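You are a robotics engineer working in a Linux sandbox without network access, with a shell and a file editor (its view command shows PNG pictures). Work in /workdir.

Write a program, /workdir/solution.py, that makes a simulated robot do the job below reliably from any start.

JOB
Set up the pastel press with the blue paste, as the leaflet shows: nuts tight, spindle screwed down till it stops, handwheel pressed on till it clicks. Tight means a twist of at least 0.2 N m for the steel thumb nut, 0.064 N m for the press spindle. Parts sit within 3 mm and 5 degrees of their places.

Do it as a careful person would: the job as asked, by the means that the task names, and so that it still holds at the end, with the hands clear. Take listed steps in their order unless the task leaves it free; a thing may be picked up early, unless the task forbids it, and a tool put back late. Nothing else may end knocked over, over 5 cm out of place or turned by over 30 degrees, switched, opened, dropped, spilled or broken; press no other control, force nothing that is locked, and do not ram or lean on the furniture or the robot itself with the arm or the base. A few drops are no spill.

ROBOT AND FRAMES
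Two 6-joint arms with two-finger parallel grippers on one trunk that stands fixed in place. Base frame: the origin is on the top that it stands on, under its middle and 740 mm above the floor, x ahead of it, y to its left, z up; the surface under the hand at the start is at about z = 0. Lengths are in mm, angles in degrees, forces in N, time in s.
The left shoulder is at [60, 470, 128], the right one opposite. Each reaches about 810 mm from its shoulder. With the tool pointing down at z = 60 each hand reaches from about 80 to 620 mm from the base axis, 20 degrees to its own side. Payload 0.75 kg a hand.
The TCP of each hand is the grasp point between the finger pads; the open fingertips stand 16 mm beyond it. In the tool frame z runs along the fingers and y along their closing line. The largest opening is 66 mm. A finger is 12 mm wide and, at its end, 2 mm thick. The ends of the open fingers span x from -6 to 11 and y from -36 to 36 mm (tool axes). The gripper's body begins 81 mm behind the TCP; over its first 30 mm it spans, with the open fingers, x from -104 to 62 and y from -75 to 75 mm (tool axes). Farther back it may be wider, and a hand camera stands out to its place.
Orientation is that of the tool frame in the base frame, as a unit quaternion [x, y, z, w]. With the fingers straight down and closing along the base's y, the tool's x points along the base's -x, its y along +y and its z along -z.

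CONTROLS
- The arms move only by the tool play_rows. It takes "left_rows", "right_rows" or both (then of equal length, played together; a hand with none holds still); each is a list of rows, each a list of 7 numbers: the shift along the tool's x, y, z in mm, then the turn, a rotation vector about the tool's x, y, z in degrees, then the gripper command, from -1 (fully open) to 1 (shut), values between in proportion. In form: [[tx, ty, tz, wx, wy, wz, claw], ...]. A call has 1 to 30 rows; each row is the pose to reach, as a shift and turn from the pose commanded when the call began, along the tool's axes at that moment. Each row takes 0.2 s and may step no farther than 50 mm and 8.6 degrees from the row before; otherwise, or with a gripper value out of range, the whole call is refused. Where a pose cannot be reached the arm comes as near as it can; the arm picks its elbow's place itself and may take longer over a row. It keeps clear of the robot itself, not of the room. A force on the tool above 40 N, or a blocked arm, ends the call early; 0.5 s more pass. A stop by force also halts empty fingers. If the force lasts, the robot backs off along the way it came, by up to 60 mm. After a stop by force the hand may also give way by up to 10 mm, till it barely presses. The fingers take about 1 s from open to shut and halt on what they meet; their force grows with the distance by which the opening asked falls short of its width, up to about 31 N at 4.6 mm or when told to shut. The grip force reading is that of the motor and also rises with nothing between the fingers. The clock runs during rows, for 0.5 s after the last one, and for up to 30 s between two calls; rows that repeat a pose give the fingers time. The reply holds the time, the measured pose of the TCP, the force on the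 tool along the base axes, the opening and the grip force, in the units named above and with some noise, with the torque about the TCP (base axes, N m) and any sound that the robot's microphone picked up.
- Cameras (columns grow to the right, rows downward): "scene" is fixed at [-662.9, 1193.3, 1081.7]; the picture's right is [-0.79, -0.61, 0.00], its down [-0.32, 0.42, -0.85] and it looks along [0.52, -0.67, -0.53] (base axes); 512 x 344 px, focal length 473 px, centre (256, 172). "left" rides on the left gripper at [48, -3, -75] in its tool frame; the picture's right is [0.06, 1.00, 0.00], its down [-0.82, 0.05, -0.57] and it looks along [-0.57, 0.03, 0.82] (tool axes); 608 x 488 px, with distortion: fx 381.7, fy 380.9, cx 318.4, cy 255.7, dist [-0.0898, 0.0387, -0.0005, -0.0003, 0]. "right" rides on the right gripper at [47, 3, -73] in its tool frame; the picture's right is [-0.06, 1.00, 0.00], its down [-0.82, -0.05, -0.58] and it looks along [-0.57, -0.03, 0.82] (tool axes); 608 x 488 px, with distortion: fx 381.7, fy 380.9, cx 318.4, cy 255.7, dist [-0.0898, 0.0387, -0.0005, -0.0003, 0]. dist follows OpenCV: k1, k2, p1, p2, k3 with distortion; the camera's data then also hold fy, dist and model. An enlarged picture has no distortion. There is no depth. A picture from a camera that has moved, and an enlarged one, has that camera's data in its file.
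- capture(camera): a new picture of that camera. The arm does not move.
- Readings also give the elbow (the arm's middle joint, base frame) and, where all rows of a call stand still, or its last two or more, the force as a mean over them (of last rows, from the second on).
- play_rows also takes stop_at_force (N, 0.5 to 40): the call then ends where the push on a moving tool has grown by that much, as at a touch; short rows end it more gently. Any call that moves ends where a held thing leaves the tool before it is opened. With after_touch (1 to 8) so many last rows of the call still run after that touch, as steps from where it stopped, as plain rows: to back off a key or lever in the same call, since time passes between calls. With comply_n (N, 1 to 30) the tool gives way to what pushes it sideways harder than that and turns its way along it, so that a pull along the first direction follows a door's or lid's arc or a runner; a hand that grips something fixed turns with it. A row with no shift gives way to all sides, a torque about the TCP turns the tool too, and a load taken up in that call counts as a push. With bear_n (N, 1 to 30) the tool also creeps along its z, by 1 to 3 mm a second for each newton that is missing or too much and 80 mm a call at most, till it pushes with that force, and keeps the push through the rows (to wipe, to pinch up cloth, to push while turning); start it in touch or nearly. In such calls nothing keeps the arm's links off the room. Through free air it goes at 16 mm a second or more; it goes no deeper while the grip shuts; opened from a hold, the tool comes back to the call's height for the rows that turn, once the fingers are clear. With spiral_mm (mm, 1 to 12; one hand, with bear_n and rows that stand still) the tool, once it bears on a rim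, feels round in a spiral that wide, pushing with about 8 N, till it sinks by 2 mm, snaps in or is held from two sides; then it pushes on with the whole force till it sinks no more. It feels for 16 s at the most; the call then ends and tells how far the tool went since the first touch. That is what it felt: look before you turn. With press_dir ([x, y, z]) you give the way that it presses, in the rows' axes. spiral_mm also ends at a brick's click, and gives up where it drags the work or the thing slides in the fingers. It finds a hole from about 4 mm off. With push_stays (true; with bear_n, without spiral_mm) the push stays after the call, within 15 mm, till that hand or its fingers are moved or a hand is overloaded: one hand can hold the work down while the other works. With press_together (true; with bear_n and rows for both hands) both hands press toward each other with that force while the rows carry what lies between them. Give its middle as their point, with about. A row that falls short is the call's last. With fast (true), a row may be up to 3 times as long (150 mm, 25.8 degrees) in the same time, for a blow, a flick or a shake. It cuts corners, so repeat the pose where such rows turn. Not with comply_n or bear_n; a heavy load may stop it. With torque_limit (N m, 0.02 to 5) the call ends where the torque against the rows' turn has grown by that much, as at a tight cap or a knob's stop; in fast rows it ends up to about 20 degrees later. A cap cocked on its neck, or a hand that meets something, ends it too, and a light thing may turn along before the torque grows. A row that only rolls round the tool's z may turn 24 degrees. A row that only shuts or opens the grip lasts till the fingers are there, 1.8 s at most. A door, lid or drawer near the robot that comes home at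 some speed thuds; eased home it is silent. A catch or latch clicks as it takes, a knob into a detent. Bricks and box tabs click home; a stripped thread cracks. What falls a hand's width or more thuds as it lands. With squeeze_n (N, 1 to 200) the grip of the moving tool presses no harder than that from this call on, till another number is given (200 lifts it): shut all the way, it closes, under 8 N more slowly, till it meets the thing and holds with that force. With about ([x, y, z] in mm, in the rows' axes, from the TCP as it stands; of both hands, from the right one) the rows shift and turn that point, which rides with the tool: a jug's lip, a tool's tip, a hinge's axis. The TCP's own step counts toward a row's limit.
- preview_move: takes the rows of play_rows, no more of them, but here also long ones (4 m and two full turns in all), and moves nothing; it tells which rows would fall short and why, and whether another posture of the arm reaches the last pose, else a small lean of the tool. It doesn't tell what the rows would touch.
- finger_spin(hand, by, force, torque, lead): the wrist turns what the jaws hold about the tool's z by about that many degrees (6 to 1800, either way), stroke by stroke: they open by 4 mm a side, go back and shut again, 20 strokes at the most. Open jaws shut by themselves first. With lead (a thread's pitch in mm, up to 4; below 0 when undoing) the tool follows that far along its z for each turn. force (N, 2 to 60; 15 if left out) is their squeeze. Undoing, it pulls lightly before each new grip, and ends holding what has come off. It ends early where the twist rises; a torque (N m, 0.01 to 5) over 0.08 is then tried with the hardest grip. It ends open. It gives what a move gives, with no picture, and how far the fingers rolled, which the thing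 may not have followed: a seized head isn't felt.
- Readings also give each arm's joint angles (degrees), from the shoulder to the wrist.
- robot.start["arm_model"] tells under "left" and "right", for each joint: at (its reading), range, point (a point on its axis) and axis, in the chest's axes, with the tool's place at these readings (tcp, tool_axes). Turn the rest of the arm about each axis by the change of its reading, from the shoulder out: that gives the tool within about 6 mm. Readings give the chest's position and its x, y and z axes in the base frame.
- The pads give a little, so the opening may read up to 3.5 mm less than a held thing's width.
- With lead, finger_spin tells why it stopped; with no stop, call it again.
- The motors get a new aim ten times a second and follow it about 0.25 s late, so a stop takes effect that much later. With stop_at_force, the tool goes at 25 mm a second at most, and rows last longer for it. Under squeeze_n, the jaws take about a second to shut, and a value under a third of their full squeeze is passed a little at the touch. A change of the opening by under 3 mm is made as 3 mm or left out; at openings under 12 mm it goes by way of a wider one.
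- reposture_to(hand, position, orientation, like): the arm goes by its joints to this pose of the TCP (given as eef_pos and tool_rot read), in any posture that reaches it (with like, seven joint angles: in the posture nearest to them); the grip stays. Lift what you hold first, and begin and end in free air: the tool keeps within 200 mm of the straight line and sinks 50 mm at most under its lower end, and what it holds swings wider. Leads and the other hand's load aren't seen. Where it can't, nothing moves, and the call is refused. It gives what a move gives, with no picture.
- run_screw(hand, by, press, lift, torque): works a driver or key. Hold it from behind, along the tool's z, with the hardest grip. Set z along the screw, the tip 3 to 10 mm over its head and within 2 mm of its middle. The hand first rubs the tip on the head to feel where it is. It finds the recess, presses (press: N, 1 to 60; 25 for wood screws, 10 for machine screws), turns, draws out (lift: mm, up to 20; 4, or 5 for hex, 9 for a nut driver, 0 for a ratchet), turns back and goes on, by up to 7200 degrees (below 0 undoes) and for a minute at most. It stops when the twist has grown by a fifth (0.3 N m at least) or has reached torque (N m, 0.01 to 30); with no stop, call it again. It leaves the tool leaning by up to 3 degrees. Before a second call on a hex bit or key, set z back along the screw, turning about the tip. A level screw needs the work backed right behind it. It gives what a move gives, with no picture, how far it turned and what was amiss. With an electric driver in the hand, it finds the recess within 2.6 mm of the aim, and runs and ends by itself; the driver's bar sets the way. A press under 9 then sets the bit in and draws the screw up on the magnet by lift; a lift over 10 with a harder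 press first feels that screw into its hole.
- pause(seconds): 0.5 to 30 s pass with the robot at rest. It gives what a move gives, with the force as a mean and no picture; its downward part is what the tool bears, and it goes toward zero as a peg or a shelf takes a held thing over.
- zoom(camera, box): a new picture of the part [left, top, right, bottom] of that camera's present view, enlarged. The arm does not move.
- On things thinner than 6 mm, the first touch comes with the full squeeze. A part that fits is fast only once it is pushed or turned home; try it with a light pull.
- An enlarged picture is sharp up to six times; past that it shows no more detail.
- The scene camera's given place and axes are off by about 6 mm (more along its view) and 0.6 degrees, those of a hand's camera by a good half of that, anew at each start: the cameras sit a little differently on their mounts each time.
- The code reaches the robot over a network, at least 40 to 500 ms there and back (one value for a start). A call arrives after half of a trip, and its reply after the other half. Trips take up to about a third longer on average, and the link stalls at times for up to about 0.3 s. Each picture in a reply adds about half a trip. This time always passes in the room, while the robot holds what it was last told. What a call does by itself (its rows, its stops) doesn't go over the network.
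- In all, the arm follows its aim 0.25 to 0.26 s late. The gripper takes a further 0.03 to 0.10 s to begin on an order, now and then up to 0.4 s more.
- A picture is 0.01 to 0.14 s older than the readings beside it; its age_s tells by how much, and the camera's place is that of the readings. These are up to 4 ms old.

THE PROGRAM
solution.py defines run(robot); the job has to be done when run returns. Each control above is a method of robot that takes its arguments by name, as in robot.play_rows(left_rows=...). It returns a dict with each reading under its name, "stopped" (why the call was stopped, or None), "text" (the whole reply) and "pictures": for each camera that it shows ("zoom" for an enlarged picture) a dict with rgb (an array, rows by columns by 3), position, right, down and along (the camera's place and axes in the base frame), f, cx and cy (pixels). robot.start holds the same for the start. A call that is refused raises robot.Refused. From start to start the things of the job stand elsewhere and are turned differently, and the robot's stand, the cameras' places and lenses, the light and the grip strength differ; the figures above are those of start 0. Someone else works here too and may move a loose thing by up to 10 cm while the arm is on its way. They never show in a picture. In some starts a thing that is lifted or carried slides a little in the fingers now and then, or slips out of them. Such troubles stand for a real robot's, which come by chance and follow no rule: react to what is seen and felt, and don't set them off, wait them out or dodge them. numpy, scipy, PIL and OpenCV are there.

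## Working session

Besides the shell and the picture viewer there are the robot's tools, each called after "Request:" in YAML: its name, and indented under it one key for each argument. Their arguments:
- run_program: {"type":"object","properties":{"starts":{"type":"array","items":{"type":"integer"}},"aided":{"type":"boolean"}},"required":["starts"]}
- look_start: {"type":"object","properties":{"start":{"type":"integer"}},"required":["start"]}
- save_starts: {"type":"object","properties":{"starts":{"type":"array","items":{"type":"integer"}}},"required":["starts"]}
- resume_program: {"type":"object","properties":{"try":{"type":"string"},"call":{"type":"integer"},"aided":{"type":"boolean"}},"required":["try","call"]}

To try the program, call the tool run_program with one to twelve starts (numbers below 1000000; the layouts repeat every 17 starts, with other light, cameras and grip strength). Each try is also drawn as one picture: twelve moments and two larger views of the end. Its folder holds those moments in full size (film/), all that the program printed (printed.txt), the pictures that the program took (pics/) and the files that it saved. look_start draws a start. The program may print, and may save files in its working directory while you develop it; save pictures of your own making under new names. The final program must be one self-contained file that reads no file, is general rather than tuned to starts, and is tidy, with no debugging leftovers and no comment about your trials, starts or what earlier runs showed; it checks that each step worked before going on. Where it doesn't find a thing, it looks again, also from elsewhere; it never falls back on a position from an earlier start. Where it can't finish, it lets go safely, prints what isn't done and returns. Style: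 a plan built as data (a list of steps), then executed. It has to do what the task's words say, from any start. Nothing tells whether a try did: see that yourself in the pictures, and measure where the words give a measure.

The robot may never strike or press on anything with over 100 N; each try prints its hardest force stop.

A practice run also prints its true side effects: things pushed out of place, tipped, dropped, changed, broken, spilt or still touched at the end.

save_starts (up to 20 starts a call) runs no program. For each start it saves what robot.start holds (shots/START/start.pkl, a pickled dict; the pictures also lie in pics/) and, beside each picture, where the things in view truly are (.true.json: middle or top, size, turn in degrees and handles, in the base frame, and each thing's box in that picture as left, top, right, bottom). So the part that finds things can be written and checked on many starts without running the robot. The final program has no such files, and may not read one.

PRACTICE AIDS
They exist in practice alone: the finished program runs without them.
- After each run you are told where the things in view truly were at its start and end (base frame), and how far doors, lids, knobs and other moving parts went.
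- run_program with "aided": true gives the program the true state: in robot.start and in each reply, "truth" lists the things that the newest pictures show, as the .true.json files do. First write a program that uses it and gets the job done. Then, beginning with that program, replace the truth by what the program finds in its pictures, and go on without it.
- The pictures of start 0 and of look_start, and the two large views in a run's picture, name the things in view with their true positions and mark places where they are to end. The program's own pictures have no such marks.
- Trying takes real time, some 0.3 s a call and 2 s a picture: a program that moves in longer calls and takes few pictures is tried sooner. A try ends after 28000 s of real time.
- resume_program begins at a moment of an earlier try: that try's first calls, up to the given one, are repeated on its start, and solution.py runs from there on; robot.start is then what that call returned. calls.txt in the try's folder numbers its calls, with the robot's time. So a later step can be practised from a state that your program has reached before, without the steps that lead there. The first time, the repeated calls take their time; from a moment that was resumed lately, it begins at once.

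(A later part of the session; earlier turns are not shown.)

View /workdir/tmp/a.png

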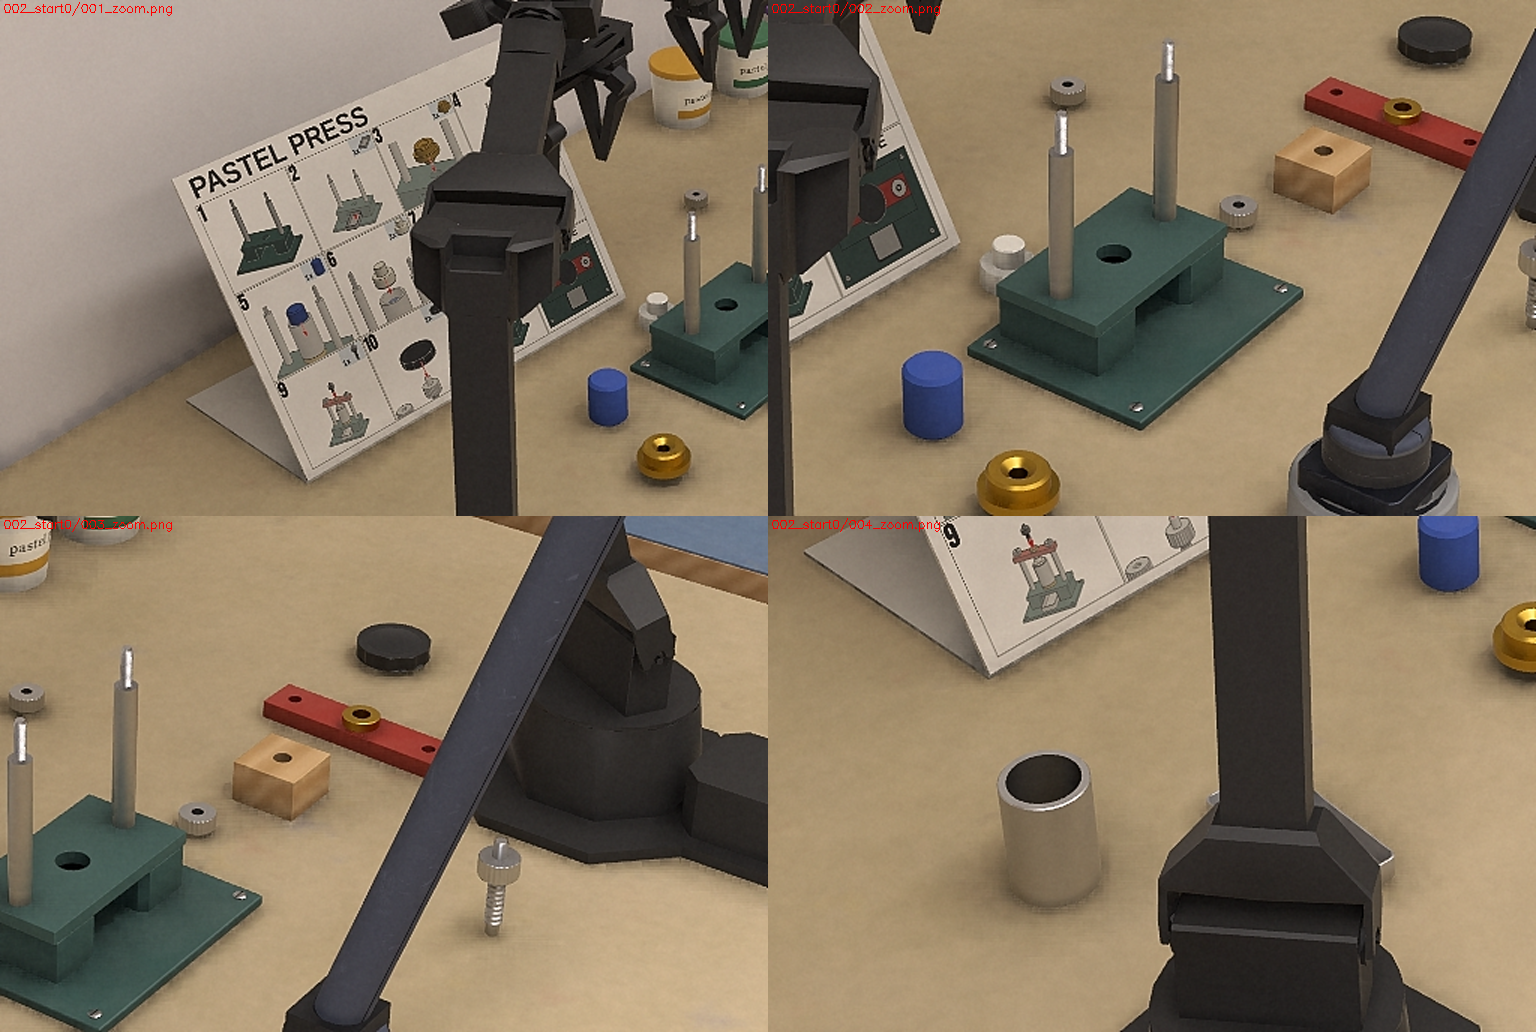

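View /workdir/tmp/b.png

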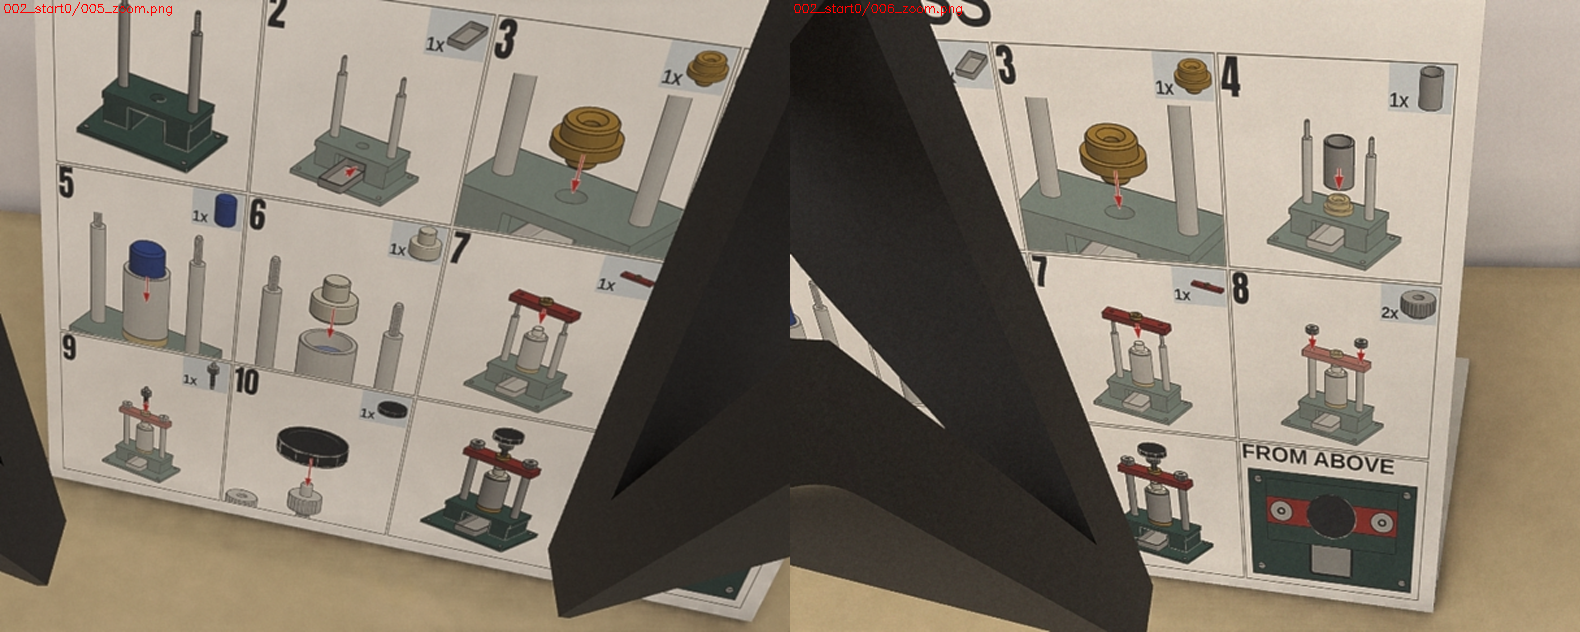

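```bash
cd /workdir; python3 - <<'E'
import pickle,cv2,numpy as np
ims=[]
for s in range(17):
    st=pickle.load(open(f'shots/{s}/start.pkl','rb'))
    p=st['pictures']['scene']
    print(s,p['position'],p['along'],p['f'],st['left_eef_pos'],st['right_eef_pos'],st['pictures']['left']['f'],st['pictures']['left']['cx'],st['pictures']['left']['dist'],st['arm_model']['left']['point'][1],st['chest position'])
    im=p['rgb'][:,:,::-1].copy(); cv2.putText(im,str(s),(5,20),0,0.7,(0,0,255),2); ims.append(im)
ims=ims[1:]
M=np.vstack([np.hstack(ims[i*4:i*4+4]) for i in range(4)])
cv2.imwrite('tmp/a.png',M)
E
```

```text
0 [-662.9 1193.3 1081.7] [ 0.5204 -0.6733 -0.5252] 472.6 [254.7, 139.5, 324.2] [272.6, -99.8, 322.5] 381.7 318.4 [-0.0898  0.0387 -0.0005 -0.0003  0.    ] [60.0, 470.0, 0.0] [0.1, 0.1, 128.0]
1 [-160.2  775.3 1236.4] [ 0.32   -0.467  -0.8244] 472.6 [303.3, 184.1, 324.2] [283.6, -60.7, 296.5] 381.7 318.4 [-0.0898  0.0387 -0.0005 -0.0003  0.    ] [60.0, 470.0, 0.0] [-0.0, -0.1, 128.0]
2 [-267.3  751.3 1070.6] [ 0.4342 -0.5611 -0.7047] 472.6 [281.0, 73.3, 297.1] [300.1, -188.2, 298.5] 381.7 318.4 [-0.0898  0.0387 -0.0005 -0.0003  0.    ] [60.0, 470.0, 0.0] [0.1, 0.1, 128.0]
3 [136.  796.5 743.4] [ 0.0948 -0.7608 -0.642 ] 456.3 [260.6, 127.7, 297.4] [281.1, -72.7, 296.0] 381.7 318.4 [-0.0898  0.0387 -0.0005 -0.0003  0.    ] [60.0, 470.0, 0.0] [0.0, -0.1, 128.1]
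4 [-250.7 -643.4  862.6] [ 0.4092  0.5762 -0.7075] 447.3 [258.5, 131.6, 329.0] [311.6, -169.5, 297.2] 381.7 318.4 [-0.0898  0.0387 -0.0005 -0.0003  0.    ] [60.0, 470.0, 0.0] [-0.0, -0.1, 128.1]
5 [ -14.7  207.8 1134.5] [ 0.2382 -0.0313 -0.9707] 423.9 [284.7, 211.5, 298.2] [286.2, -49.1, 296.3] 381.7 318.4 [-0.0898  0.0387 -0.0005 -0.0003  0.    ] [60.0, 470.0, 0.0] [0.2, 0.2, 127.9]
6 [-811.8 -937.2 1256.2] [ 0.6019  0.5295 -0.5978] 472.6 [283.1, 213.5, 297.7] [284.6, -57.6, 296.0] 381.7 318.4 [-0.0898  0.0387 -0.0005 -0.0003  0.    ] [60.0, 470.0, 0.0] [-0.2, 0.1, 128.0]
7 [-245.5  728.5 1326.4] [ 0.3151 -0.5303 -0.7871] 472.6 [396.5, 470.5, 293.8] [317.0, -273.0, 298.2] 381.7 318.4 [-0.0898  0.0387 -0.0005 -0.0003  0.    ] [60.0, 470.0, 0.0] [-0.2, 0.1, 128.1]
8 [-321.5 -599.8  832. ] [ 0.537   0.5166 -0.6669] 428.0 [297.4, 295.0, 336.7] [300.5, -470.3, 325.9] 381.7 318.4 [-0.0898  0.0387 -0.0005 -0.0003  0.    ] [60.0, 470.0, 0.0] [0.0, 0.1, 128.1]
9 [-607.5 -524.3  631.7] [ 0.7733  0.463  -0.4331] 388.2 [288.3, 206.6, 297.8] [300.5, -469.9, 326.0] 381.7 318.4 [-0.0898  0.0387 -0.0005 -0.0003  0.    ] [60.0, 470.0, 0.0] [0.0, 0.1, 128.1]
10 [-296.5 -448.   951.9] [ 0.338   0.4492 -0.8271] 426.8 [261.6, 125.4, 298.5] [263.2, -121.4, 297.1] 381.7 318.4 [-0.0898  0.0387 -0.0005 -0.0003  0.    ] [60.0, 470.0, 0.0] [-0.1, -0.1, 127.9]
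11 [-150.    60.7 1541.5] [ 0.2525  0.0064 -0.9676] 472.6 [311.0, 170.2, 297.6] [281.8, -68.7, 296.7] 381.7 318.4 [-0.0898  0.0387 -0.0005 -0.0003  0.    ] [60.0, 470.0, 0.0] [-0.0, -0.1, 128.1]
12 [-475.6 -510.9 1258.5] [ 0.4884  0.426  -0.7616] 472.6 [310.2, 172.3, 298.1] [265.8, -117.6, 297.1] 381.7 318.4 [-0.0898  0.0387 -0.0005 -0.0003  0.    ] [60.0, 470.0, 0.0] [-0.0, -0.2, 128.1]
13 [-410.9 -703.8  738.7] [ 0.5643  0.5923 -0.5751] 429.2 [290.4, 203.7, 298.3] [300.4, -470.0, 326.1] 381.7 318.4 [-0.0898  0.0387 -0.0005 -0.0003  0.    ] [60.0, 470.0, 0.0] [-0.0, -0.0, 127.9]
14 [3.000e-01 8.865e+02 4.796e+02] [ 0.4073 -0.84   -0.3584] 472.6 [262.7, 124.7, 297.8] [271.0, -103.8, 297.3] 381.7 318.4 [-0.0898  0.0387 -0.0005 -0.0003  0.    ] [60.0, 470.0, 0.0] [-0.2, -0.1, 128.2]
15 [-288.1  694.7  807.6] [ 0.577  -0.5307 -0.6208] 472.6 [261.7, 126.0, 297.7] [267.9, -112.0, 296.9] 381.7 318.4 [-0.0898  0.0387 -0.0005 -0.0003  0.    ] [60.0, 470.0, 0.0] [0.2, -0.0, 127.9]
16 [-181.4  712.6  859.3] [ 0.4588 -0.5815 -0.6719] 449.7 [264.6, 119.6, 297.6] [261.4, -125.6, 297.6] 381.7 318.4 [-0.0898  0.0387 -0.0005 -0.0003  0.    ] [60.0, 470.0, 0.0] [0.2, 0.1, 128.1]
```

View /workdir/tmp/a.png

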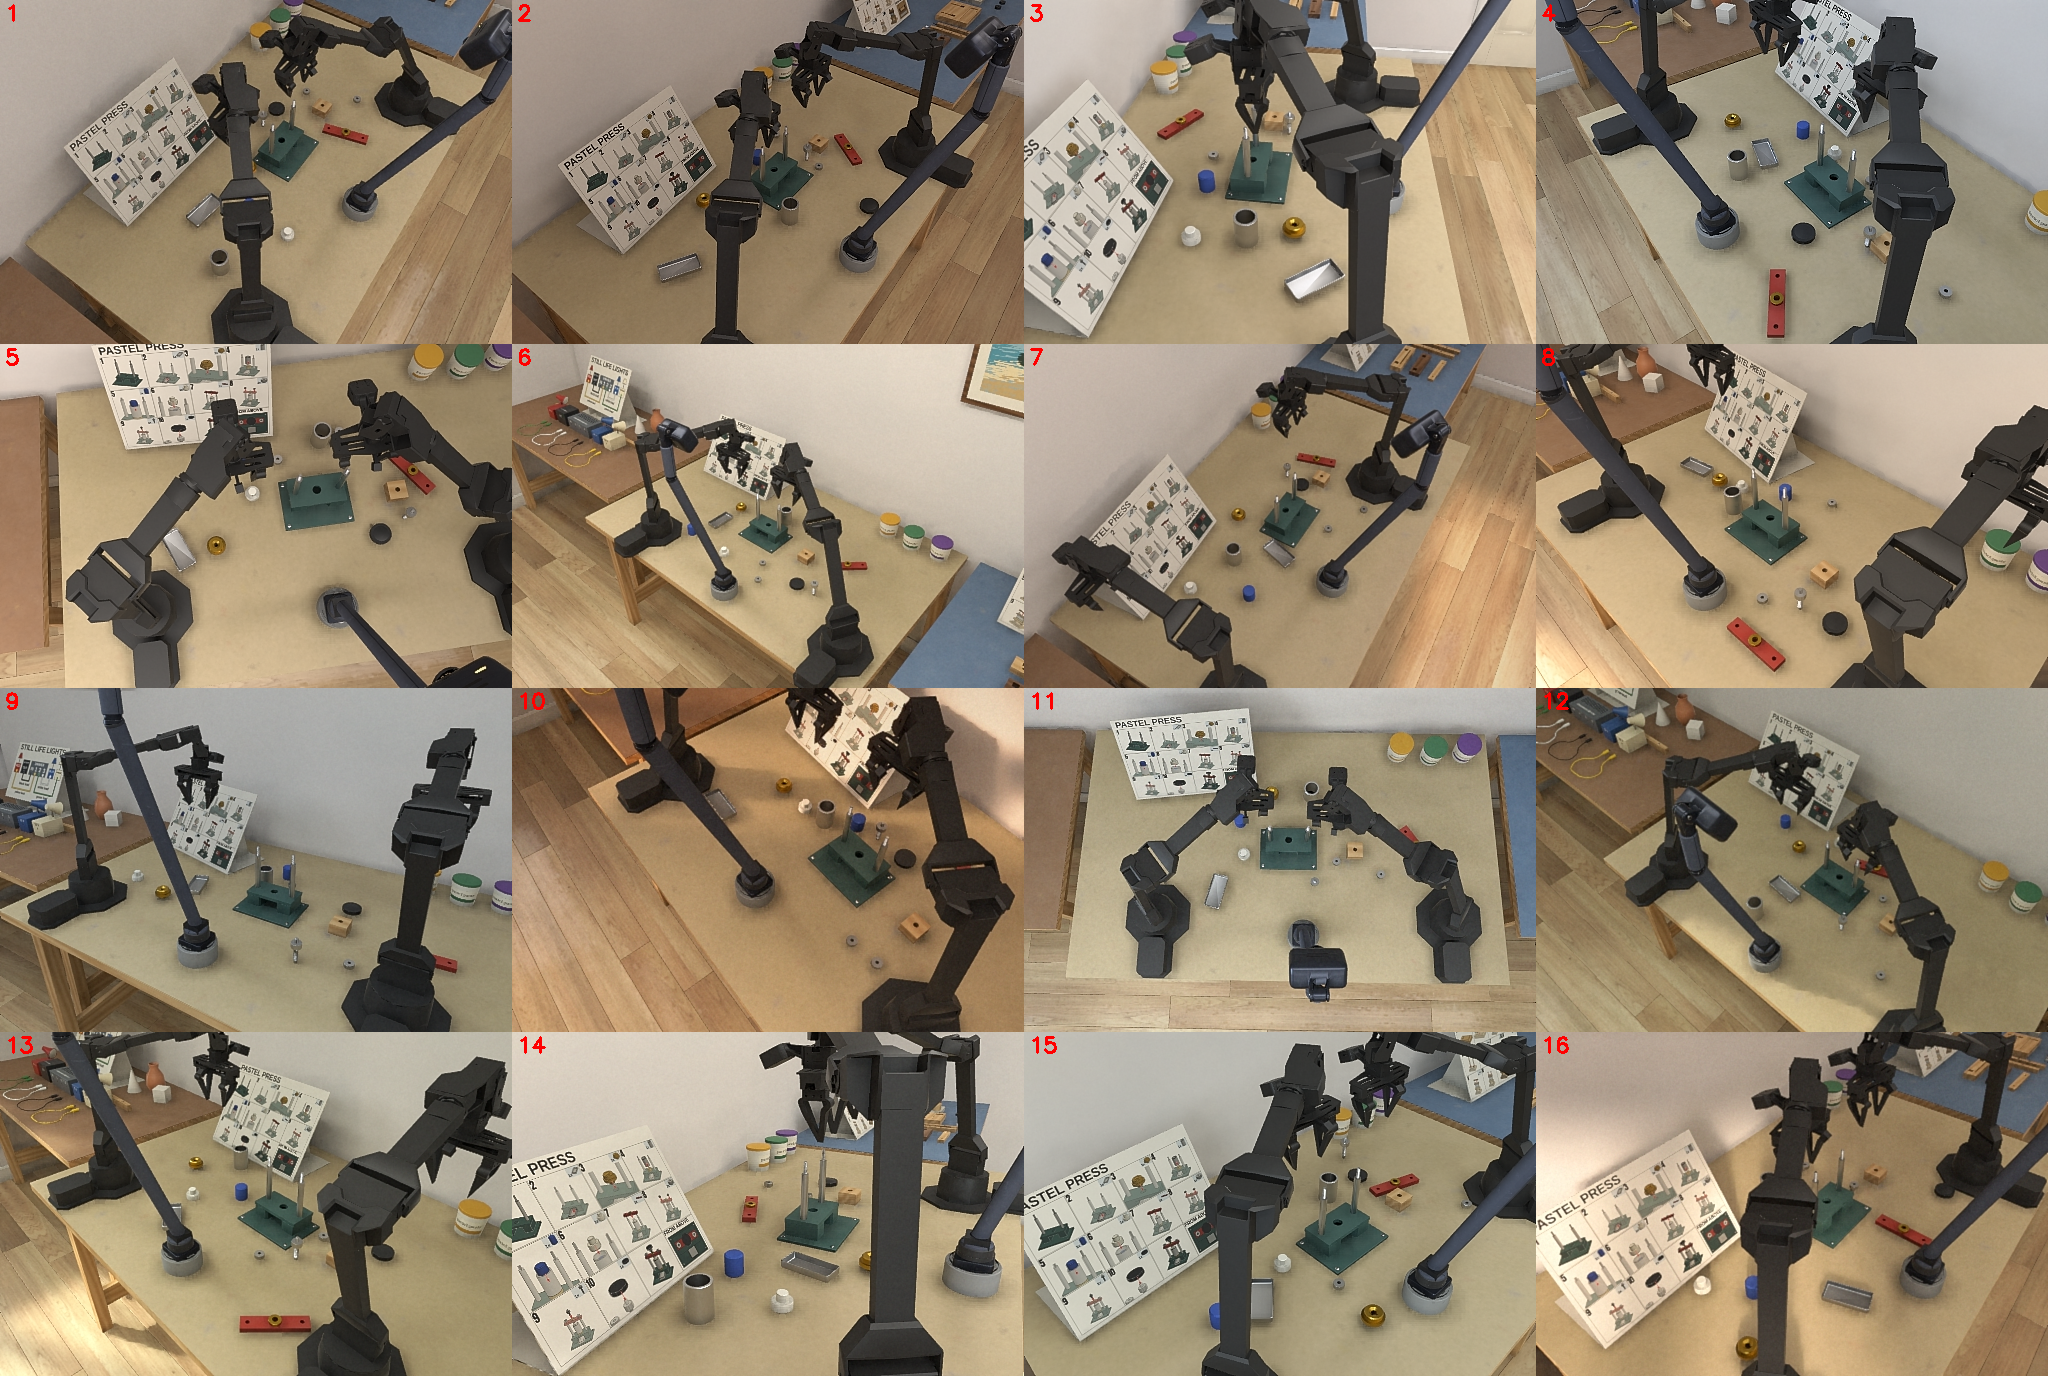

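```bash
cd /workdir; mkdir -p dev; cat > dev/lib0.py <<'E'
import numpy as np, pickle, os, json
from scipy.spatial.transform import Rotation as Rot
def A(x): return np.array(x,float)
def down(yaw,pitch=0.0):
    """tool pointing down; camera looks toward azimuth yaw; pitch>0 tips the fingers toward yaw"""
    return (Rot.from_euler('z',yaw,degrees=True)*Rot.from_euler('y',-pitch,degrees=True)).as_matrix()@np.diag([-1.,1,-1])
class Rec:
    def __init__(s,robot):
        s.robot=robot; s.log=[]; s.last=robot.start; s.keep('start',{},robot.start)
    def keep(s,name,kw,r):
        d={k:v for k,v in r.items() if k!='pictures'}
        d['pictures']={c:{a:b for a,b in p.items() if a!='rgb'} for c,p in r.get('pictures',{}).items()}
        s.log.append((name,kw,d))
    def call(s,name,**kw):
        r=getattr(s.robot,name)(**kw); s.keep(name,kw,r)
        if 'left_eef_pos' in r: s.last=r
        return r
    def save(s): pickle.dump(s.log,open('log.pkl','wb'))
class Arm:
    def __init__(s,rec,side):
        s.rec=rec; s.side=side; s.claw=-1; s.sync()
    def g(s,k): return s.rec.last[s.side+'_'+k]
    @property
    def p(s): return A(s.g('eef_pos'))
    @property
    def R(s): return Rot.from_quat(s.g('tool_rot')).as_matrix()
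    def sync(s): s.cp=s.p; s.cR=s.R
    def rows(s,p,R,step=30,ang=8,hold=0):
        d=s.cR.T@(A(p)-s.cp); w=Rot.from_matrix(s.cR.T@R).as_rotvec(degrees=True)
        n=int(max(1,np.ceil(np.linalg.norm(d)/step),np.ceil(np.linalg.norm(w)/ang)))
        return n,d,w
    def go(s,p=None,R=None,step=30,ang=8,hold=0,**kw):
        p=s.cp if p is None else A(p); R=s.cR if R is None else R
        while True:
            n,d,w=s.rows(p,R,step,ang)
            m=min(n,30-hold)
            rows=[[*(d*k/n),*(w*k/n),s.claw] for k in range(1,m+1)]
            if m==n: rows+=[rows[-1]]*hold
            r=s.rec.call('play_rows',**{s.side+'_rows':[[float(x) for x in q] for q in rows]},**kw)
            s.cp=s.cp+s.cR@(d*m/n); s.cR=s.cR@Rot.from_rotvec(w*m/n,degrees=True).as_matrix()
            if r['stopped']:
                print('STOP',r['stopped']); s.sync(); return r
            if m==n: return r
    def grip(s,c,n=1,**kw):
        s.claw=c
        return s.rec.call('play_rows',**{s.side+'_rows':[[0,0,0,0,0,0,c]]*n},**kw)
    def show(s,tag=''):
        e=Rot.from_matrix(s.R@s.cR.T).as_rotvec(degrees=True)
        print(tag,'t',s.rec.last['clock'],'cmd',s.cp.round(1),'err',(s.p-s.cp).round(1),'rot',e.round(2),'F',s.g('force'),'T',s.g('wrist_torque'),'q',s.g('joint angles'))
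E
cat > solution.py <<'E'
import sys,os
sys.path.insert(0,'/workdir/dev')
from lib0 import *
def run(robot):
    print(os.getcwd(),os.listdir('.'))
    rec=Rec(robot); R=Arm(rec,'right'); L=Arm(rec,'left')
    L.go([250,330,330],down(0)); L.show('L')
    R.go([250,-200,280],down(0)); R.show('a')
    for i in range(3): rec.call('pause',seconds=1); R.show('pause')
    for ax in range(3):
        for sg in (1,-1):
            for i in range(7):
                d=np.zeros(3); d[ax]=sg
                R.go(R.cp+d); R.show(f'step{ax}{sg}')
    r=rec.call('capture',camera='right'); print(r.keys(), r['text'])
    print(rec.call('preview_move',right_rows=[[-300,300,0,0,0,0,-1]]))
    print(rec.call('preview_move',right_rows=[[-10,10,0,0,0,0,-1]]))
    rec.save()
E
```

```text
(no output)
```

Request:
run_program:
  starts: [0]
  aided: true

```text
start 0: the program ran to its end; ended at 54 s after 50 calls; force stops 0; side effects: none; picture: runs/003_start0/film.png
truly, at the start (base frame, mm): catch tray middle [188.0, 314.0, 8.0], turned 79.0 degrees; brass die middle [184.0, 103.0, 16.0], turned -112.0 degrees; steel barrel middle [279.0, 412.0, 35.0], turned 102.0 degrees; blue paste slug middle [280.0, 66.0, 23.0], turned 157.0 degrees; white piston middle [340.0, -91.0, 16.0], turned 156.0 degrees; red yoke middle [230.0, -422.0, 11.0], turned -2.0 degrees; steel thumb nut middle [258.0, -247.0, 8.0], turned -92.0 degrees; press spindle middle [30.0, -256.0, 37.0], turned 87.0 degrees; black handwheel middle [273.0, -543.0, 9.0], turned -156.0 degrees; press leaflet middle [509.0, 95.0, 133.0], turned -96.0 degrees
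truly, at the end (base frame, mm): catch tray middle [188.0, 314.0, 8.0], turned 79.0 degrees; brass die middle [184.0, 103.0, 16.0], turned -112.0 degrees; steel barrel middle [279.0, 412.0, 35.0], turned 102.0 degrees; blue paste slug middle [280.0, 66.0, 23.0], turned 157.0 degrees; white piston middle [340.0, -91.0, 16.0], turned 156.0 degrees; red yoke middle [230.0, -422.0, 11.0], turned -2.0 degrees; steel thumb nut middle [258.0, -247.0, 8.0], turned -92.0 degrees; steel thumb nut middle [454.0, -313.0, 8.0], turned 108.0 degrees; press spindle middle [30.0, -256.0, 37.0], turned 87.0 degrees; black handwheel middle [273.0, -543.0, 9.0], turned -156.0 degrees; press leaflet middle [509.0, 95.0, 133.0], turned -96.0 degrees
 32.0]}, {'name': 'red yoke', 'centre': [230.0, -422.0, 11.0], 'size': [150.0, 34.0, 22.0], 'yaw': -2.0, 'tilt': 0, 'foot_top_z': [0.0, 22.0]}, {'name': 'steel thumb nut', 'centre': [258.0, -247.0, 8.0], 'size': [27.0, 27.0, 15.0], 'yaw': -92.0, 'tilt': 0, 'foot_top_z': [0.0, 15.0]}, {'name': 'steel thumb nut', 'centre': [454.0, -313.0, 8.0], 'size': [27.0, 27.0, 15.0], 'yaw': 108.0, 'tilt': 0, 'foot_top_z': [0.0, 15.0]}, {'name': 'press spindle', 'centre': [30.0, -256.0, 37.0], 'size': [28.0, 28.0, 73.0], 'yaw': 87.0, 'tilt': 0, 'foot_top_z': [0.0, 73.0]}, {'name': 'black handwheel', 'centre': [273.0, -543.0, 9.0], 'size': [58.0, 58.0, 18.0], 'yaw': -156.0, 'tilt': 0, 'foot_top_z': [0.0, 18.0]}, {'name': 'press leaflet', 'centre': [509.0, 95.0, 133.0], 'size': [420.0, 193.0, 265.0], 'yaw': -96.0, 'tilt': 0, 'foot_top_z': [0.0, 265.0]}], 'pictures': {}}
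{'stopped': None, 'text': 'every row is in reach', 'every row is in reach': '', 'truth': [{'name': 'catch tray', 'centre': [188.0, 314.0, 8.0], 'size': [51.0, 110.0, 16.0], 'yaw': 79.0, 'tilt': 0, 'foot_top_z': [0.0, 16.0]}, {'name': 'brass die', 'centre': [184.0, 103.0, 16.0], 'size': [50.0, 50.0, 32.0], 'yaw': -112.0, 'tilt': 0, 'foot_top_z': [0.0, 32.0]}, {'name': 'steel barrel', 'centre': [279.0, 412.0, 35.0], 'size': [50.0, 50.0, 70.0], 'yaw': 102.0, 'tilt': 0, 'foot_top_z': [0.0, 70.0]}, {'name': 'blue paste slug', 'centre': [280.0, 66.0, 23.0], 'size': [38.0, 38.0, 46.0], 'yaw': 157.0, 'tilt': 0, 'foot_top_z': [0.0, 46.0]}, {'name': 'white piston', 'centre': [340.0, -91.0, 16.0], 'size': [39.0, 39.0, 32.0], 'yaw': 156.0, 'tilt': 0, 'foot_top_z': [0.0, 32.0]}, {'name': 'red yoke', 'centre': [230.0, -422.0, 11.0], 'size': [150.0, 34.0, 22.0], 'yaw': -2.0, 'tilt': 0, 'foot_top_z': [0.0, 22.0]}, {'name': 'steel thumb nut', 'centre': [258.0, -247.0, 8.0], 'size': [27.0, 27.0, 15.0], 'yaw': -92.0, 'tilt': 0, 'foot_top_z': [0.0, 15.0]}, {'name': 'steel thumb nut', 'centre': [454.0, -313.0, 8.0], 'size': [27.0, 27.0, 15.0], 'yaw': 108.0, 'tilt': 0, 'foot_top_z': [0.0, 15.0]}, {'name': 'press spindle', 'centre': [30.0, -256.0, 37.0], 'size': [28.0, 28.0, 73.0], 'yaw': 87.0, 'tilt': 0, 'foot_top_z': [0.0, 73.0]}, {'name': 'black handwheel', 'centre': [273.0, -543.0, 9.0], 'size': [58.0, 58.0, 18.0], 'yaw': -156.0, 'tilt': 0, 'foot_top_z': [0.0, 18.0]}, {'name': 'press leaflet', 'centre': [509.0, 95.0, 133.0], 'size': [420.0, 193.0, 265.0], 'yaw': -96.0, 'tilt': 0, 'foot_top_z': [0.0, 265.0]}], 'pictures': {}}
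```

```bash
cd /workdir; ls runs/003_start0; head -48 runs/003_start0/printed.txt | cut -c1-220 | sed 's/T \[[^]]*\]//'; tail -n +49 runs/003_start0/printed.txt | cut -c1-500
```

```text
calls.txt
film
film.png
log.pkl
pics
printed.txt
solution.py
/workdir/runs/003_start0 ['.link', 'solution.py', 'printed.txt', 'pics']
L t 2.1 cmd [250. 330. 330.] err [ 1.9 -2.6 -1.1] rot [-0.    0.11  0.23] F [1.9, -2.1, 2.2]  q [36.5, -19.6, 0.0, 90.5, 0.1, 109.1, 36.7]
a t 3.8 cmd [ 250. -200.  280.] err [ 1.2  4.9 -4.1] rot [-0.8   0.34 -0.11] F [3.1, 3.8, 2.9]  q [55.2, -3.4, 0.0, 84.9, -0.1, 99.5, 55.3]
pause t 5.6 cmd [ 250. -200.  280.] err [ 0.9  3.6 -4.8] rot [-0.8   0.46 -0.23] F [2.8, 4.0, 2.7]  q [55.1, -3.6, 0.0, 85.3, 0.0, 99.3, 55.3]
pause t 7.4 cmd [ 250. -200.  280.] err [ 0.8  3.4 -4.8] rot [-0.8   0.46 -0.23] F [2.3, 4.0, 2.0]  q [55.1, -3.7, 0.0, 85.3, 0.0, 99.3, 55.3]
pause t 9.3 cmd [ 250. -200.  280.] err [ 0.8  3.2 -4.8] rot [-0.8   0.46 -0.23] F [1.6, 4.2, 1.5]  q [55.1, -3.7, 0.0, 85.4, 0.0, 99.3, 55.3]
step01 t 10.3 cmd [ 251. -200.  280.] err [ 0.   3.1 -4.8] rot [-0.8   0.46 -0.23] F [2.8, 3.8, 2.1]  q [55.0, -3.8, 0.0, 85.4, 0.0, 99.3, 55.1]
step01 t 11.4 cmd [ 252. -200.  280.] err [ 0.2  2.2 -4.7] rot [-0.8   0.46 -0.23] F [2.4, 3.0, 0.7]  q [54.8, -3.8, 0.0, 85.5, 0.0, 99.3, 54.9]
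step01 t 12.4 cmd [ 253. -200.  280.] err [ 0.3  1.6 -4.8] rot [-0.69  0.46 -0.23] F [0.9, 0.5, 0.9]  q [54.6, -3.8, 0.0, 85.5, 0.0, 99.3, 54.7]
step01 t 13.4 cmd [ 254. -200.  280.] err [ 0.   0.9 -4.5] rot [-0.69  0.34 -0.23] F [-1.2, -1.1, -1.9]  q [54.4, -3.8, 0.0, 85.4, 0.0, 99.3, 54.5]
step01 t 14.5 cmd [ 255. -200.  280.] err [-0.1  0.5 -4.4] rot [-0.57  0.34 -0.23] F [-0.5, -0.2, -0.4]  q [54.2, -3.9, 0.0, 85.4, 0.0, 99.3, 54.4]
step01 t 15.5 cmd [ 256. -200.  280.] err [-1.1  0.5 -4.2] rot [-0.57  0.34 -0.23] F [-0.8, -0.2, -0.6]  q [54.2, -3.9, 0.0, 85.4, 0.0, 99.3, 54.4]
step01 t 16.6 cmd [ 257. -200.  280.] err [-1.1 -0.4 -3.7] rot [-0.57  0.34 -0.23] F [-1.6, 0.1, -2.3]  q [54.0, -3.9, 0.0, 85.3, 0.0, 99.3, 54.2]
step0-1 t 17.6 cmd [ 256. -200.  280.] err [ 0.  -0.4 -3.4] rot [-0.46  0.34 -0.23] F [-0.5, -0.7, -1.9]  q [54.0, -3.9, 0.0, 85.3, 0.0, 99.3, 54.1]
step0-1 t 18.6 cmd [ 255. -200.  280.] err [ 1.1 -0.3 -3. ] rot [-0.46  0.34 -0.23] F [-0.1, 0.0, -2.2]  q [54.0, -3.9, 0.0, 85.2, 0.0, 99.3, 54.2]
step0-1 t 19.7 cmd [ 254. -200.  280.] err [ 1.7  0.  -2.8] rot [-0.46  0.34 -0.23] F [1.6, 1.4, -0.1]  q [54.1, -3.9, 0.0, 85.2, 0.0, 99.3, 54.3]
step0-1 t 20.7 cmd [ 253. -200.  280.] err [ 2.6  0.  -2.8] rot [-0.34  0.34 -0.23] F [0.7, 1.5, 1.8]  q [54.1, -3.9, 0.0, 85.2, 0.0, 99.3, 54.3]
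step0-1 t 21.8 cmd [ 252. -200.  280.] err [ 2.7  0.6 -3.1] rot [-0.34  0.34 -0.23] F [2.7, 3.2, 1.7]  q [54.2, -4.0, 0.0, 85.2, 0.0, 99.3, 54.4]
step0-1 t 22.8 cmd [ 251. -200.  280.] err [ 2.9  1.1 -3. ] rot [-0.46  0.34 -0.23] F [2.9, 3.5, 3.1]  q [54.4, -4.0, 0.0, 85.3, 0.0, 99.3, 54.6]
step0-1 t 23.9 cmd [ 250. -200.  280.] err [ 2.9  1.3 -3.5] rot [-0.46  0.34 -0.23] F [2.3, 3.0, 2.5]  q [54.6, -4.0, 0.0, 85.4, 0.0, 99.3, 54.8]
step11 t 24.9 cmd [ 250. -199.  280.] err [ 2.2  0.5 -3.4] rot [-0.46  0.34 -0.23] F [2.7, 2.0, 0.9]  q [54.7, -4.0, 0.0, 85.4, 0.0, 99.3, 54.9]
step11 t 25.9 cmd [ 250. -198.  280.] err [ 2.1 -0.5 -3.2] rot [-0.46  0.34 -0.23] F [1.3, 1.0, -1.5]  q [54.7, -4.1, 0.0, 85.4, 0.0, 99.3, 54.9]
step11 t 27.0 cmd [ 250. -197.  280.] err [ 2.  -1.4 -3.1] rot [-0.46  0.34 -0.23] F [2.0, 0.7, 0.2]  q [54.8, -4.1, 0.0, 85.4, 0.0, 99.3, 54.9]
step11 t 28.0 cmd [ 250. -196.  280.] err [ 1.4 -1.9 -3.1] rot [-0.46  0.34 -0.23] F [-0.5, -1.5, -2.3]  q [54.9, -4.1, 0.0, 85.4, 0.0, 99.3, 55.1]
step11 t 29.1 cmd [ 250. -195.  280.] err [ 0.8 -2.3 -2.6] rot [-0.34  0.34 -0.23] F [0.0, -1.7, -2.1]  q [55.0, -4.1, 0.0, 85.3, 0.0, 99.3, 55.2]
step11 t 30.1 cmd [ 250. -194.  280.] err [ 0.4 -2.6 -1.4] rot [-0.23  0.23 -0.23] F [-1.7, -2.4, -3.1]  q [55.2, -4.1, 0.0, 85.2, 0.0, 99.3, 55.3]
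step11 t 31.2 cmd [ 250. -193.  280.] err [ 0.6 -2.8  0. ] rot [-0.    0.   -0.23] F [-2.1, -3.6, -3.4]  q [55.2, -4.1, 0.0, 84.9, 0.0, 99.3, 55.4]
step1-1 t 32.2 cmd [ 250. -194.  280.] err [ 0.6 -1.6  0.2] rot [-0.    0.   -0.23] F [-0.1, 0.1, -0.2]  q [55.2, -4.1, 0.0, 84.8, 0.0, 99.3, 55.4]
step1-1 t 33.3 cmd [ 250. -195.  280.] err [ 0.6 -0.6  0.2] rot [-0.    0.   -0.23] F [-0.2, -0.4, -0.4]  q [55.2, -4.1, 0.0, 84.8, 0.0, 99.3, 55.4]
step1-1 t 34.3 cmd [ 250. -196.  280.] err [0.6 0.4 0.3] rot [-0.    0.   -0.23] F [0.8, 2.5, 0.7]  q [55.2, -4.1, 0.0, 84.8, 0.0, 99.3, 55.4]
step1-1 t 35.3 cmd [ 250. -197.  280.] err [0.5 1.2 0. ] rot [-0.    0.   -0.23] F [2.0, 2.9, 1.1]  q [55.2, -4.1, 0.0, 84.9, 0.0, 99.3, 55.4]
step1-1 t 36.4 cmd [ 250. -198.  280.] err [ 0.2  1.7 -0.8] rot [-0.23  0.11 -0.11] F [1.9, 3.4, 2.9]  q [55.2, -4.1, 0.0, 85.0, 0.0, 99.3, 55.3]
step1-1 t 37.4 cmd [ 250. -199.  280.] err [ 1.   1.8 -1.3] rot [-0.23  0.23 -0.11] F [1.6, 4.1, 3.3]  q [55.0, -4.1, 0.0, 85.2, 0.0, 99.3, 55.1]
step1-1 t 38.5 cmd [ 250. -200.  280.] err [ 0.5  2.1 -2.8] rot [-0.46  0.34 -0.23] F [2.7, 4.0, 3.5]  q [55.0, -4.2, 0.0, 85.5, 0.0, 99.3, 55.1]
step21 t 39.5 cmd [ 250. -200.  281.] err [ 0.6  1.9 -3.8] rot [-0.46  0.34 -0.23] F [1.3, 3.6, 0.6]  q [54.9, -4.2, 0.0, 85.5, 0.0, 99.3, 55.1]
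step21 t 40.5 cmd [ 250. -200.  282.] err [ 0.8  1.4 -5. ] rot [-0.46  0.34 -0.23] F [0.9, 2.1, -1.3]  q [54.9, -4.2, 0.0, 85.5, 0.0, 99.3, 55.0]
step21 t 41.6 cmd [ 250. -200.  283.] err [ 0.4  0.7 -5.7] rot [-0.69  0.57 -0.23] F [0.1, -0.1, -2.0]  q [54.8, -4.2, 0.0, 85.5, 0.0, 99.6, 55.0]
step21 t 42.6 cmd [ 250. -200.  284.] err [ 0.3  0.3 -5.4] rot [-0.69  0.57 -0.23] F [-1.7, -0.8, -2.4]  q [54.8, -4.2, 0.0, 85.3, 0.0, 99.9, 55.0]
step21 t 43.7 cmd [ 250. -200.  285.] err [ 0.3  0.2 -5.9] rot [-0.69  0.57 -0.23] F [-0.1, -0.2, -2.8]  q [54.8, -4.3, 0.0, 85.2, 0.0, 99.9, 55.0]
step21 t 44.7 cmd [ 250. -200.  286.] err [ 0.3 -0.1 -5. ] rot [-0.57  0.46 -0.23] F [-1.5, -1.3, -3.3]  q [54.8, -4.3, 0.0, 84.8, 0.0, 100.2, 55.0]
step21 t 45.8 cmd [ 250. -200.  287.] err [ 0.2 -0.1 -4.2] rot [-0.57  0.46 -0.23] F [-0.6, -1.7, -3.0]  q [54.8, -4.3, 0.0, 84.6, 0.0, 100.4, 55.0]
step2-1 t 46.8 cmd [ 250. -200.  286.] err [ 0.3 -0.1 -2.9] rot [-0.46  0.46 -0.23] F [-0.6, -0.1, -2.2]  q [54.8, -4.3, 0.0, 84.5, 0.0, 100.5, 54.9]
step2-1 t 47.9 cmd [ 250. -200.  285.] err [ 0.4  0.  -1.7] rot [-0.46  0.46 -0.23] F [0.5, 1.2, 1.1]  q [54.8, -4.3, 0.0, 84.5, 0.0, 100.5, 54.9]
step2-1 t 48.9 cmd [ 250. -200.  284.] err [ 0.6  0.2 -0.7] rot [-0.34  0.34 -0.23] F [1.5, 2.9, 2.2]  q [54.8, -4.3, 0.0, 84.5, 0.0, 100.4, 54.9]
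step2-1 t 49.9 cmd [ 250. -200.  283.] err [0.6 0.2 0.3] rot [-0.34  0.34 -0.23] F [0.0, 1.0, 1.0]  q [54.8, -4.3, 0.0, 84.5, 0.1, 100.3, 54.9]
step2-1 t 51.0 cmd [ 250. -200.  282.] err [1.2 0.9 0.7] rot [-0.23  0.11 -0.23] F [1.3, 2.7, 2.5]  q [54.8, -4.3, 0.0, 84.6, 0.1, 100.0, 54.9]
step2-1 t 52.0 cmd [ 250. -200.  281.] err [1.2 0.9 0.6] rot [-0.23  0.23 -0.23] F [1.5, 2.3, 2.8]  q [54.8, -4.4, 0.0, 84.8, 0.1, 99.8, 54.9]
step2-1 t 53.1 cmd [ 250. -200.  280.] err [1.2 0.9 0.2] rot [-0.23  0.23 -0.23] F [2.1, 3.2, 2.9]  q [54.8, -4.4, 0.0, 85.1, 0.1, 99.6, 54.9]
dict_keys(['stopped', 'text', 'taken', 'truth', 'pictures']) taken
{'stopped': None, 'text': 'right hand would fall short: row 1 (row 1: the arm is stretched; short by 260.0 mm and 0.0 degrees; no clear posture reaches the last pose from here)', 'right hand would fall short': 'row 1 (row 1: the arm is stretched; short by 260.0 mm and 0.0 degrees; no clear posture reaches the last pose from here)', 'truth': [{'name': 'catch tray', 'centre': [188.0, 314.0, 8.0], 'size': [51.0, 110.0, 16.0], 'yaw': 79.0, 'tilt': 0, 'foot_top_z': [0.0, 16.0]}, {'name': 'brass die',
{'stopped': None, 'text': 'every row is in reach', 'every row is in reach': '', 'truth': [{'name': 'catch tray', 'centre': [188.0, 314.0, 8.0], 'size': [51.0, 110.0, 16.0], 'yaw': 79.0, 'tilt': 0, 'foot_top_z': [0.0, 16.0]}, {'name': 'brass die', 'centre': [184.0, 103.0, 16.0], 'size': [50.0, 50.0, 32.0], 'yaw': -112.0, 'tilt': 0, 'foot_top_z': [0.0, 32.0]}, {'name': 'steel barrel', 'centre': [279.0, 412.0, 35.0], 'size': [50.0, 50.0, 70.0], 'yaw': 102.0, 'tilt': 0, 'foot_top_z': [0.0, 70.0]}, {
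```

```bash
cd /workdir; cat >> dev/lib0.py <<'E'
CAM={'left':A([48,-3,-75]),'right':A([47,3,-73])}
def view_pose(side,target,dist,yaw,elev,off=14):
    """tool pose whose camera sees target at `off` deg from the tool axis, looking toward yaw, elev below level"""
    R=down(yaw,90-elev-off)
    d=A([np.cos(np.radians(yaw))*np.cos(np.radians(elev)),np.sin(np.radians(yaw))*np.cos(np.radians(elev)),-np.sin(np.radians(elev))])
    return A(target)-dist*d-R@CAM[side],R
def proj(p,X):
    d=A(X)-p['position']; z=d@p['along']; x=d@p['right']/z; y=d@p['down']/z
    if 'dist' in p:
        r=x*x+y*y; k=1+p['dist'][0]*r+p['dist'][1]*r*r; x=x*k; y=y*k
    return A([p['f']*x+p['cx'],p.get('fy',p['f'])*y+p['cy']])
def zoom_on(rec,side,name,margin=1.3,near=None):
    r=rec.call('capture',camera=side)
    ts=[t for t in r['truth'] if name in t['name'] and 'box' in t]
    if near is not None: ts.sort(key=lambda t:np.linalg.norm(A(t['centre'])-near))
    if not ts: print('not seen',name); return
    b=A(ts[0]['box']); c=(b[:2]+b[2:])/2; h=max((b[3]-b[1]),(b[2]-b[0])*.8)*margin/2; h=max(h,40)
    box=[max(0,c[0]-h*1.246),max(0,c[1]-h),min(608,c[0]+h*1.246),min(488,c[1]+h)]
    return rec.call('zoom',camera=side,box=[int(x) for x in box])
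E
cat > solution.py <<'E'
import sys,os
sys.path.insert(0,'/workdir/dev')
from lib0 import *
def run(robot):
    rec=Rec(robot); R=Arm(rec,'right'); L=Arm(rec,'left')
    def look(arm,name,t,dist,yaw,elev):
        arm.go(*view_pose(arm.side,t,dist,yaw,elev),step=40); arm.show(name); zoom_on(rec,arm.side,name,near=A(t))
    try:
        R.go([300,-300,300],down(30))
        look(L,'die',[184,103,16],260,-70,88)
        look(L,'tray',[188,314,8],260,-30,88)
        look(L,'barrel',[279,412,35],260,-30,88)
        look(L,'piston',[340,-91,16],400,-70,30)
        look(L,'die',[184,103,16],260,-100,30)
        L.go([250,330,300],down(-30))
        look(R,'spindle',[30,-256,37],200,90,86)
        look(R,'spindle',[30,-256,37],220,140,35)
        R.go([250,-350,250],down(30))
        look(R,'nut',[258,-247,8],200,60,86)
        look(R,'yoke',[230,-422,11],250,90,86)
        look(R,'handwheel',[273,-543,9],200,0,86)
        R.go([300,-400,250],down(30))
        look(R,'nut',[454,-313,8],220,30,35)
    finally: rec.save()
E
```

```text
(no output)
```

Request:
run_program:
  starts: [0]
  aided: true

```text
start 0: the program ran to its end; ended at 42 s after 26 calls; force stops 0; side effects: none; picture: runs/004_start0/film.png
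truly, at the start (base frame, mm): catch tray middle [188.0, 314.0, 8.0], turned 79.0 degrees; brass die middle [184.0, 103.0, 16.0], turned -112.0 degrees; steel barrel middle [279.0, 412.0, 35.0], turned 102.0 degrees; blue paste slug middle [280.0, 66.0, 23.0], turned 157.0 degrees; white piston middle [340.0, -91.0, 16.0], turned 156.0 degrees; red yoke middle [230.0, -422.0, 11.0], turned -2.0 degrees; steel thumb nut middle [258.0, -247.0, 8.0], turned -92.0 degrees; press spindle middle [30.0, -256.0, 37.0], turned 87.0 degrees; black handwheel middle [273.0, -543.0, 9.0], turned -156.0 degrees; press leaflet middle [509.0, 95.0, 133.0], turned -96.0 degrees
truly, at the end (base frame, mm): catch tray middle [188.0, 314.0, 8.0], turned 79.0 degrees; brass die middle [184.0, 103.0, 16.0], turned -112.0 degrees; steel barrel middle [279.0, 412.0, 35.0], turned 102.0 degrees; blue paste slug middle [280.0, 66.0, 23.0], turned 157.0 degrees; white piston middle [340.0, -91.0, 16.0], turned 156.0 degrees; red yoke middle [230.0, -422.0, 11.0], turned -2.0 degrees; steel thumb nut middle [258.0, -247.0, 8.0], turned -92.0 degrees; steel thumb nut middle [454.0, -313.0, 8.0], turned 108.0 degrees; press spindle middle [30.0, -256.0, 37.0], turned 87.0 degrees; black handwheel middle [273.0, -543.0, 9.0], turned -156.0 degrees; yellow paste tub middle [600.0, -480.0, 40.0], turned -81.0 degrees; green paste tub middle [588.0, -595.0, 40.0], turned -95.0 degrees; press leaflet middle [509.0, 95.0, 133.0], turned -96.0 degrees; purple paste tub middle [600.0, -710.0, 40.0], turned -109.0 degrees
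die t 4.8 cmd [194.4  83.1 192.5] err [-0.9  0.9  6.3] rot [-0.55 -0.32  0.79] F [0.8, 0.1, 1.6] T [0.07, 0.07, 0.03] q [70.8, 17.7, 0.0, 72.6, 0.2, 101.1, 1.6]
not seen die
tray t 7.3 cmd [208.8 305.5 184.5] err [ 2.2 -3.7 -0.4] rot [ 0.13  0.23 -0.45] F [2.9, -3.0, -0.1] T [-0.07, -0.03, -0.01] q [45.3, -16.6, 0.0, 116.9, 3.1, 91.6, 14.5]
not seen tray
barrel t 9.5 cmd [299.8 403.5 211.5] err [-3.2 -0.1 -0.5] rot [-0.65 -0.18 -0.01] F [-2.7, 0.9, -1.7] T [-0.08, -0.04, 0.02] q [17.4, -13.8, 0.0, 109.0, -2.1, 96.2, -12.8]
not seen barrel
piston t 12.6 cmd [254.2 153.5 198.4] err [-0.1  2.6  6.6] rot [-0.2  -0.42  0.16] F [0.7, 0.2, 2.4] T [0.06, 0.03, -0.02] q [51.1, -22.2, 0.0, 128.7, 26.2, 31.4, -36.2]
not seen piston
die t 14.8 cmd [210.9 238.3 128.4] err [ 0.6 -1.6  6.5] rot [-0.79 -1.17  0.03] F [0.0, -0.5, 2.0] T [0.07, -0.05, 0.02] q [27.5, -22.8, 0.0, 143.9, 55.7, 56.2, -104.7]
not seen die
spindle t 20.8 cmd [  33.  -236.3  156.5] err [ 2.1 -1.6  4.7] rot [ 1.16 -0.77 -0.42] F [-0.6, -0.2, 2.7] T [-0.14, -0.11, 0.04] q [95.9, -16.1, 0.0, 120.5, 0.3, 84.6, 6.4]
not seen spindle
spindle t 23.9 cmd [ 106.1 -316.   138.9] err [1.4 0.3 3.1] rot [ 0.62 -1.7   0.12] F [-0.1, 0.3, 1.8] T [-0.02, -0.1, -0.05] q [25.5, -33.9, 0.0, 146.5, 36.5, 86.4, -124.0]
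not seen spindle
nut t 30.2 cmd [ 270.4 -231.5  127.5] err [-2.4 -3.1  2.8] rot [ 0.37  0.12 -0.46] F [-2.9, -3.8, -0.5] T [-0.06, 0.08, -0.02] q [49.4, 0.9, 0.0, 108.5, -1.5, 80.2, -9.8]
not seen nut
yoke t 32.6 cmd [ 233.  -405.8  180.3] err [2.5 2.4 1.6] rot [ 0.51 -0.09 -0.07] F [3.3, 1.5, 1.2] T [0.1, -0.1, 0.01] q [29.5, -29.5, 0.0, 127.1, -8.2, 87.1, -59.7]
not seen yoke
handwheel t 36.4 cmd [ 292.7 -546.   128.5] err [-5.1  2.4 -0.9] rot [0.97 0.44 0.6 ] F [-4.4, 0.4, -0.9] T [0.0, 0.14, 0.02] q [-16.2, -12.1, 0.0, 123.5, -2.1, 78.8, -16.4]
not seen handwheel
nut t 41.2 cmd [ 371.6 -364.   109.9] err [0.5 3.8 8. ] rot [ 0.82 -0.46  0.96] F [-0.5, -0.5, 1.8] T [0.02, 0.07, 0.05] q [11.5, -20.5, 0.0, 143.3, 38.4, 21.5, -50.9]
not seen nut
```

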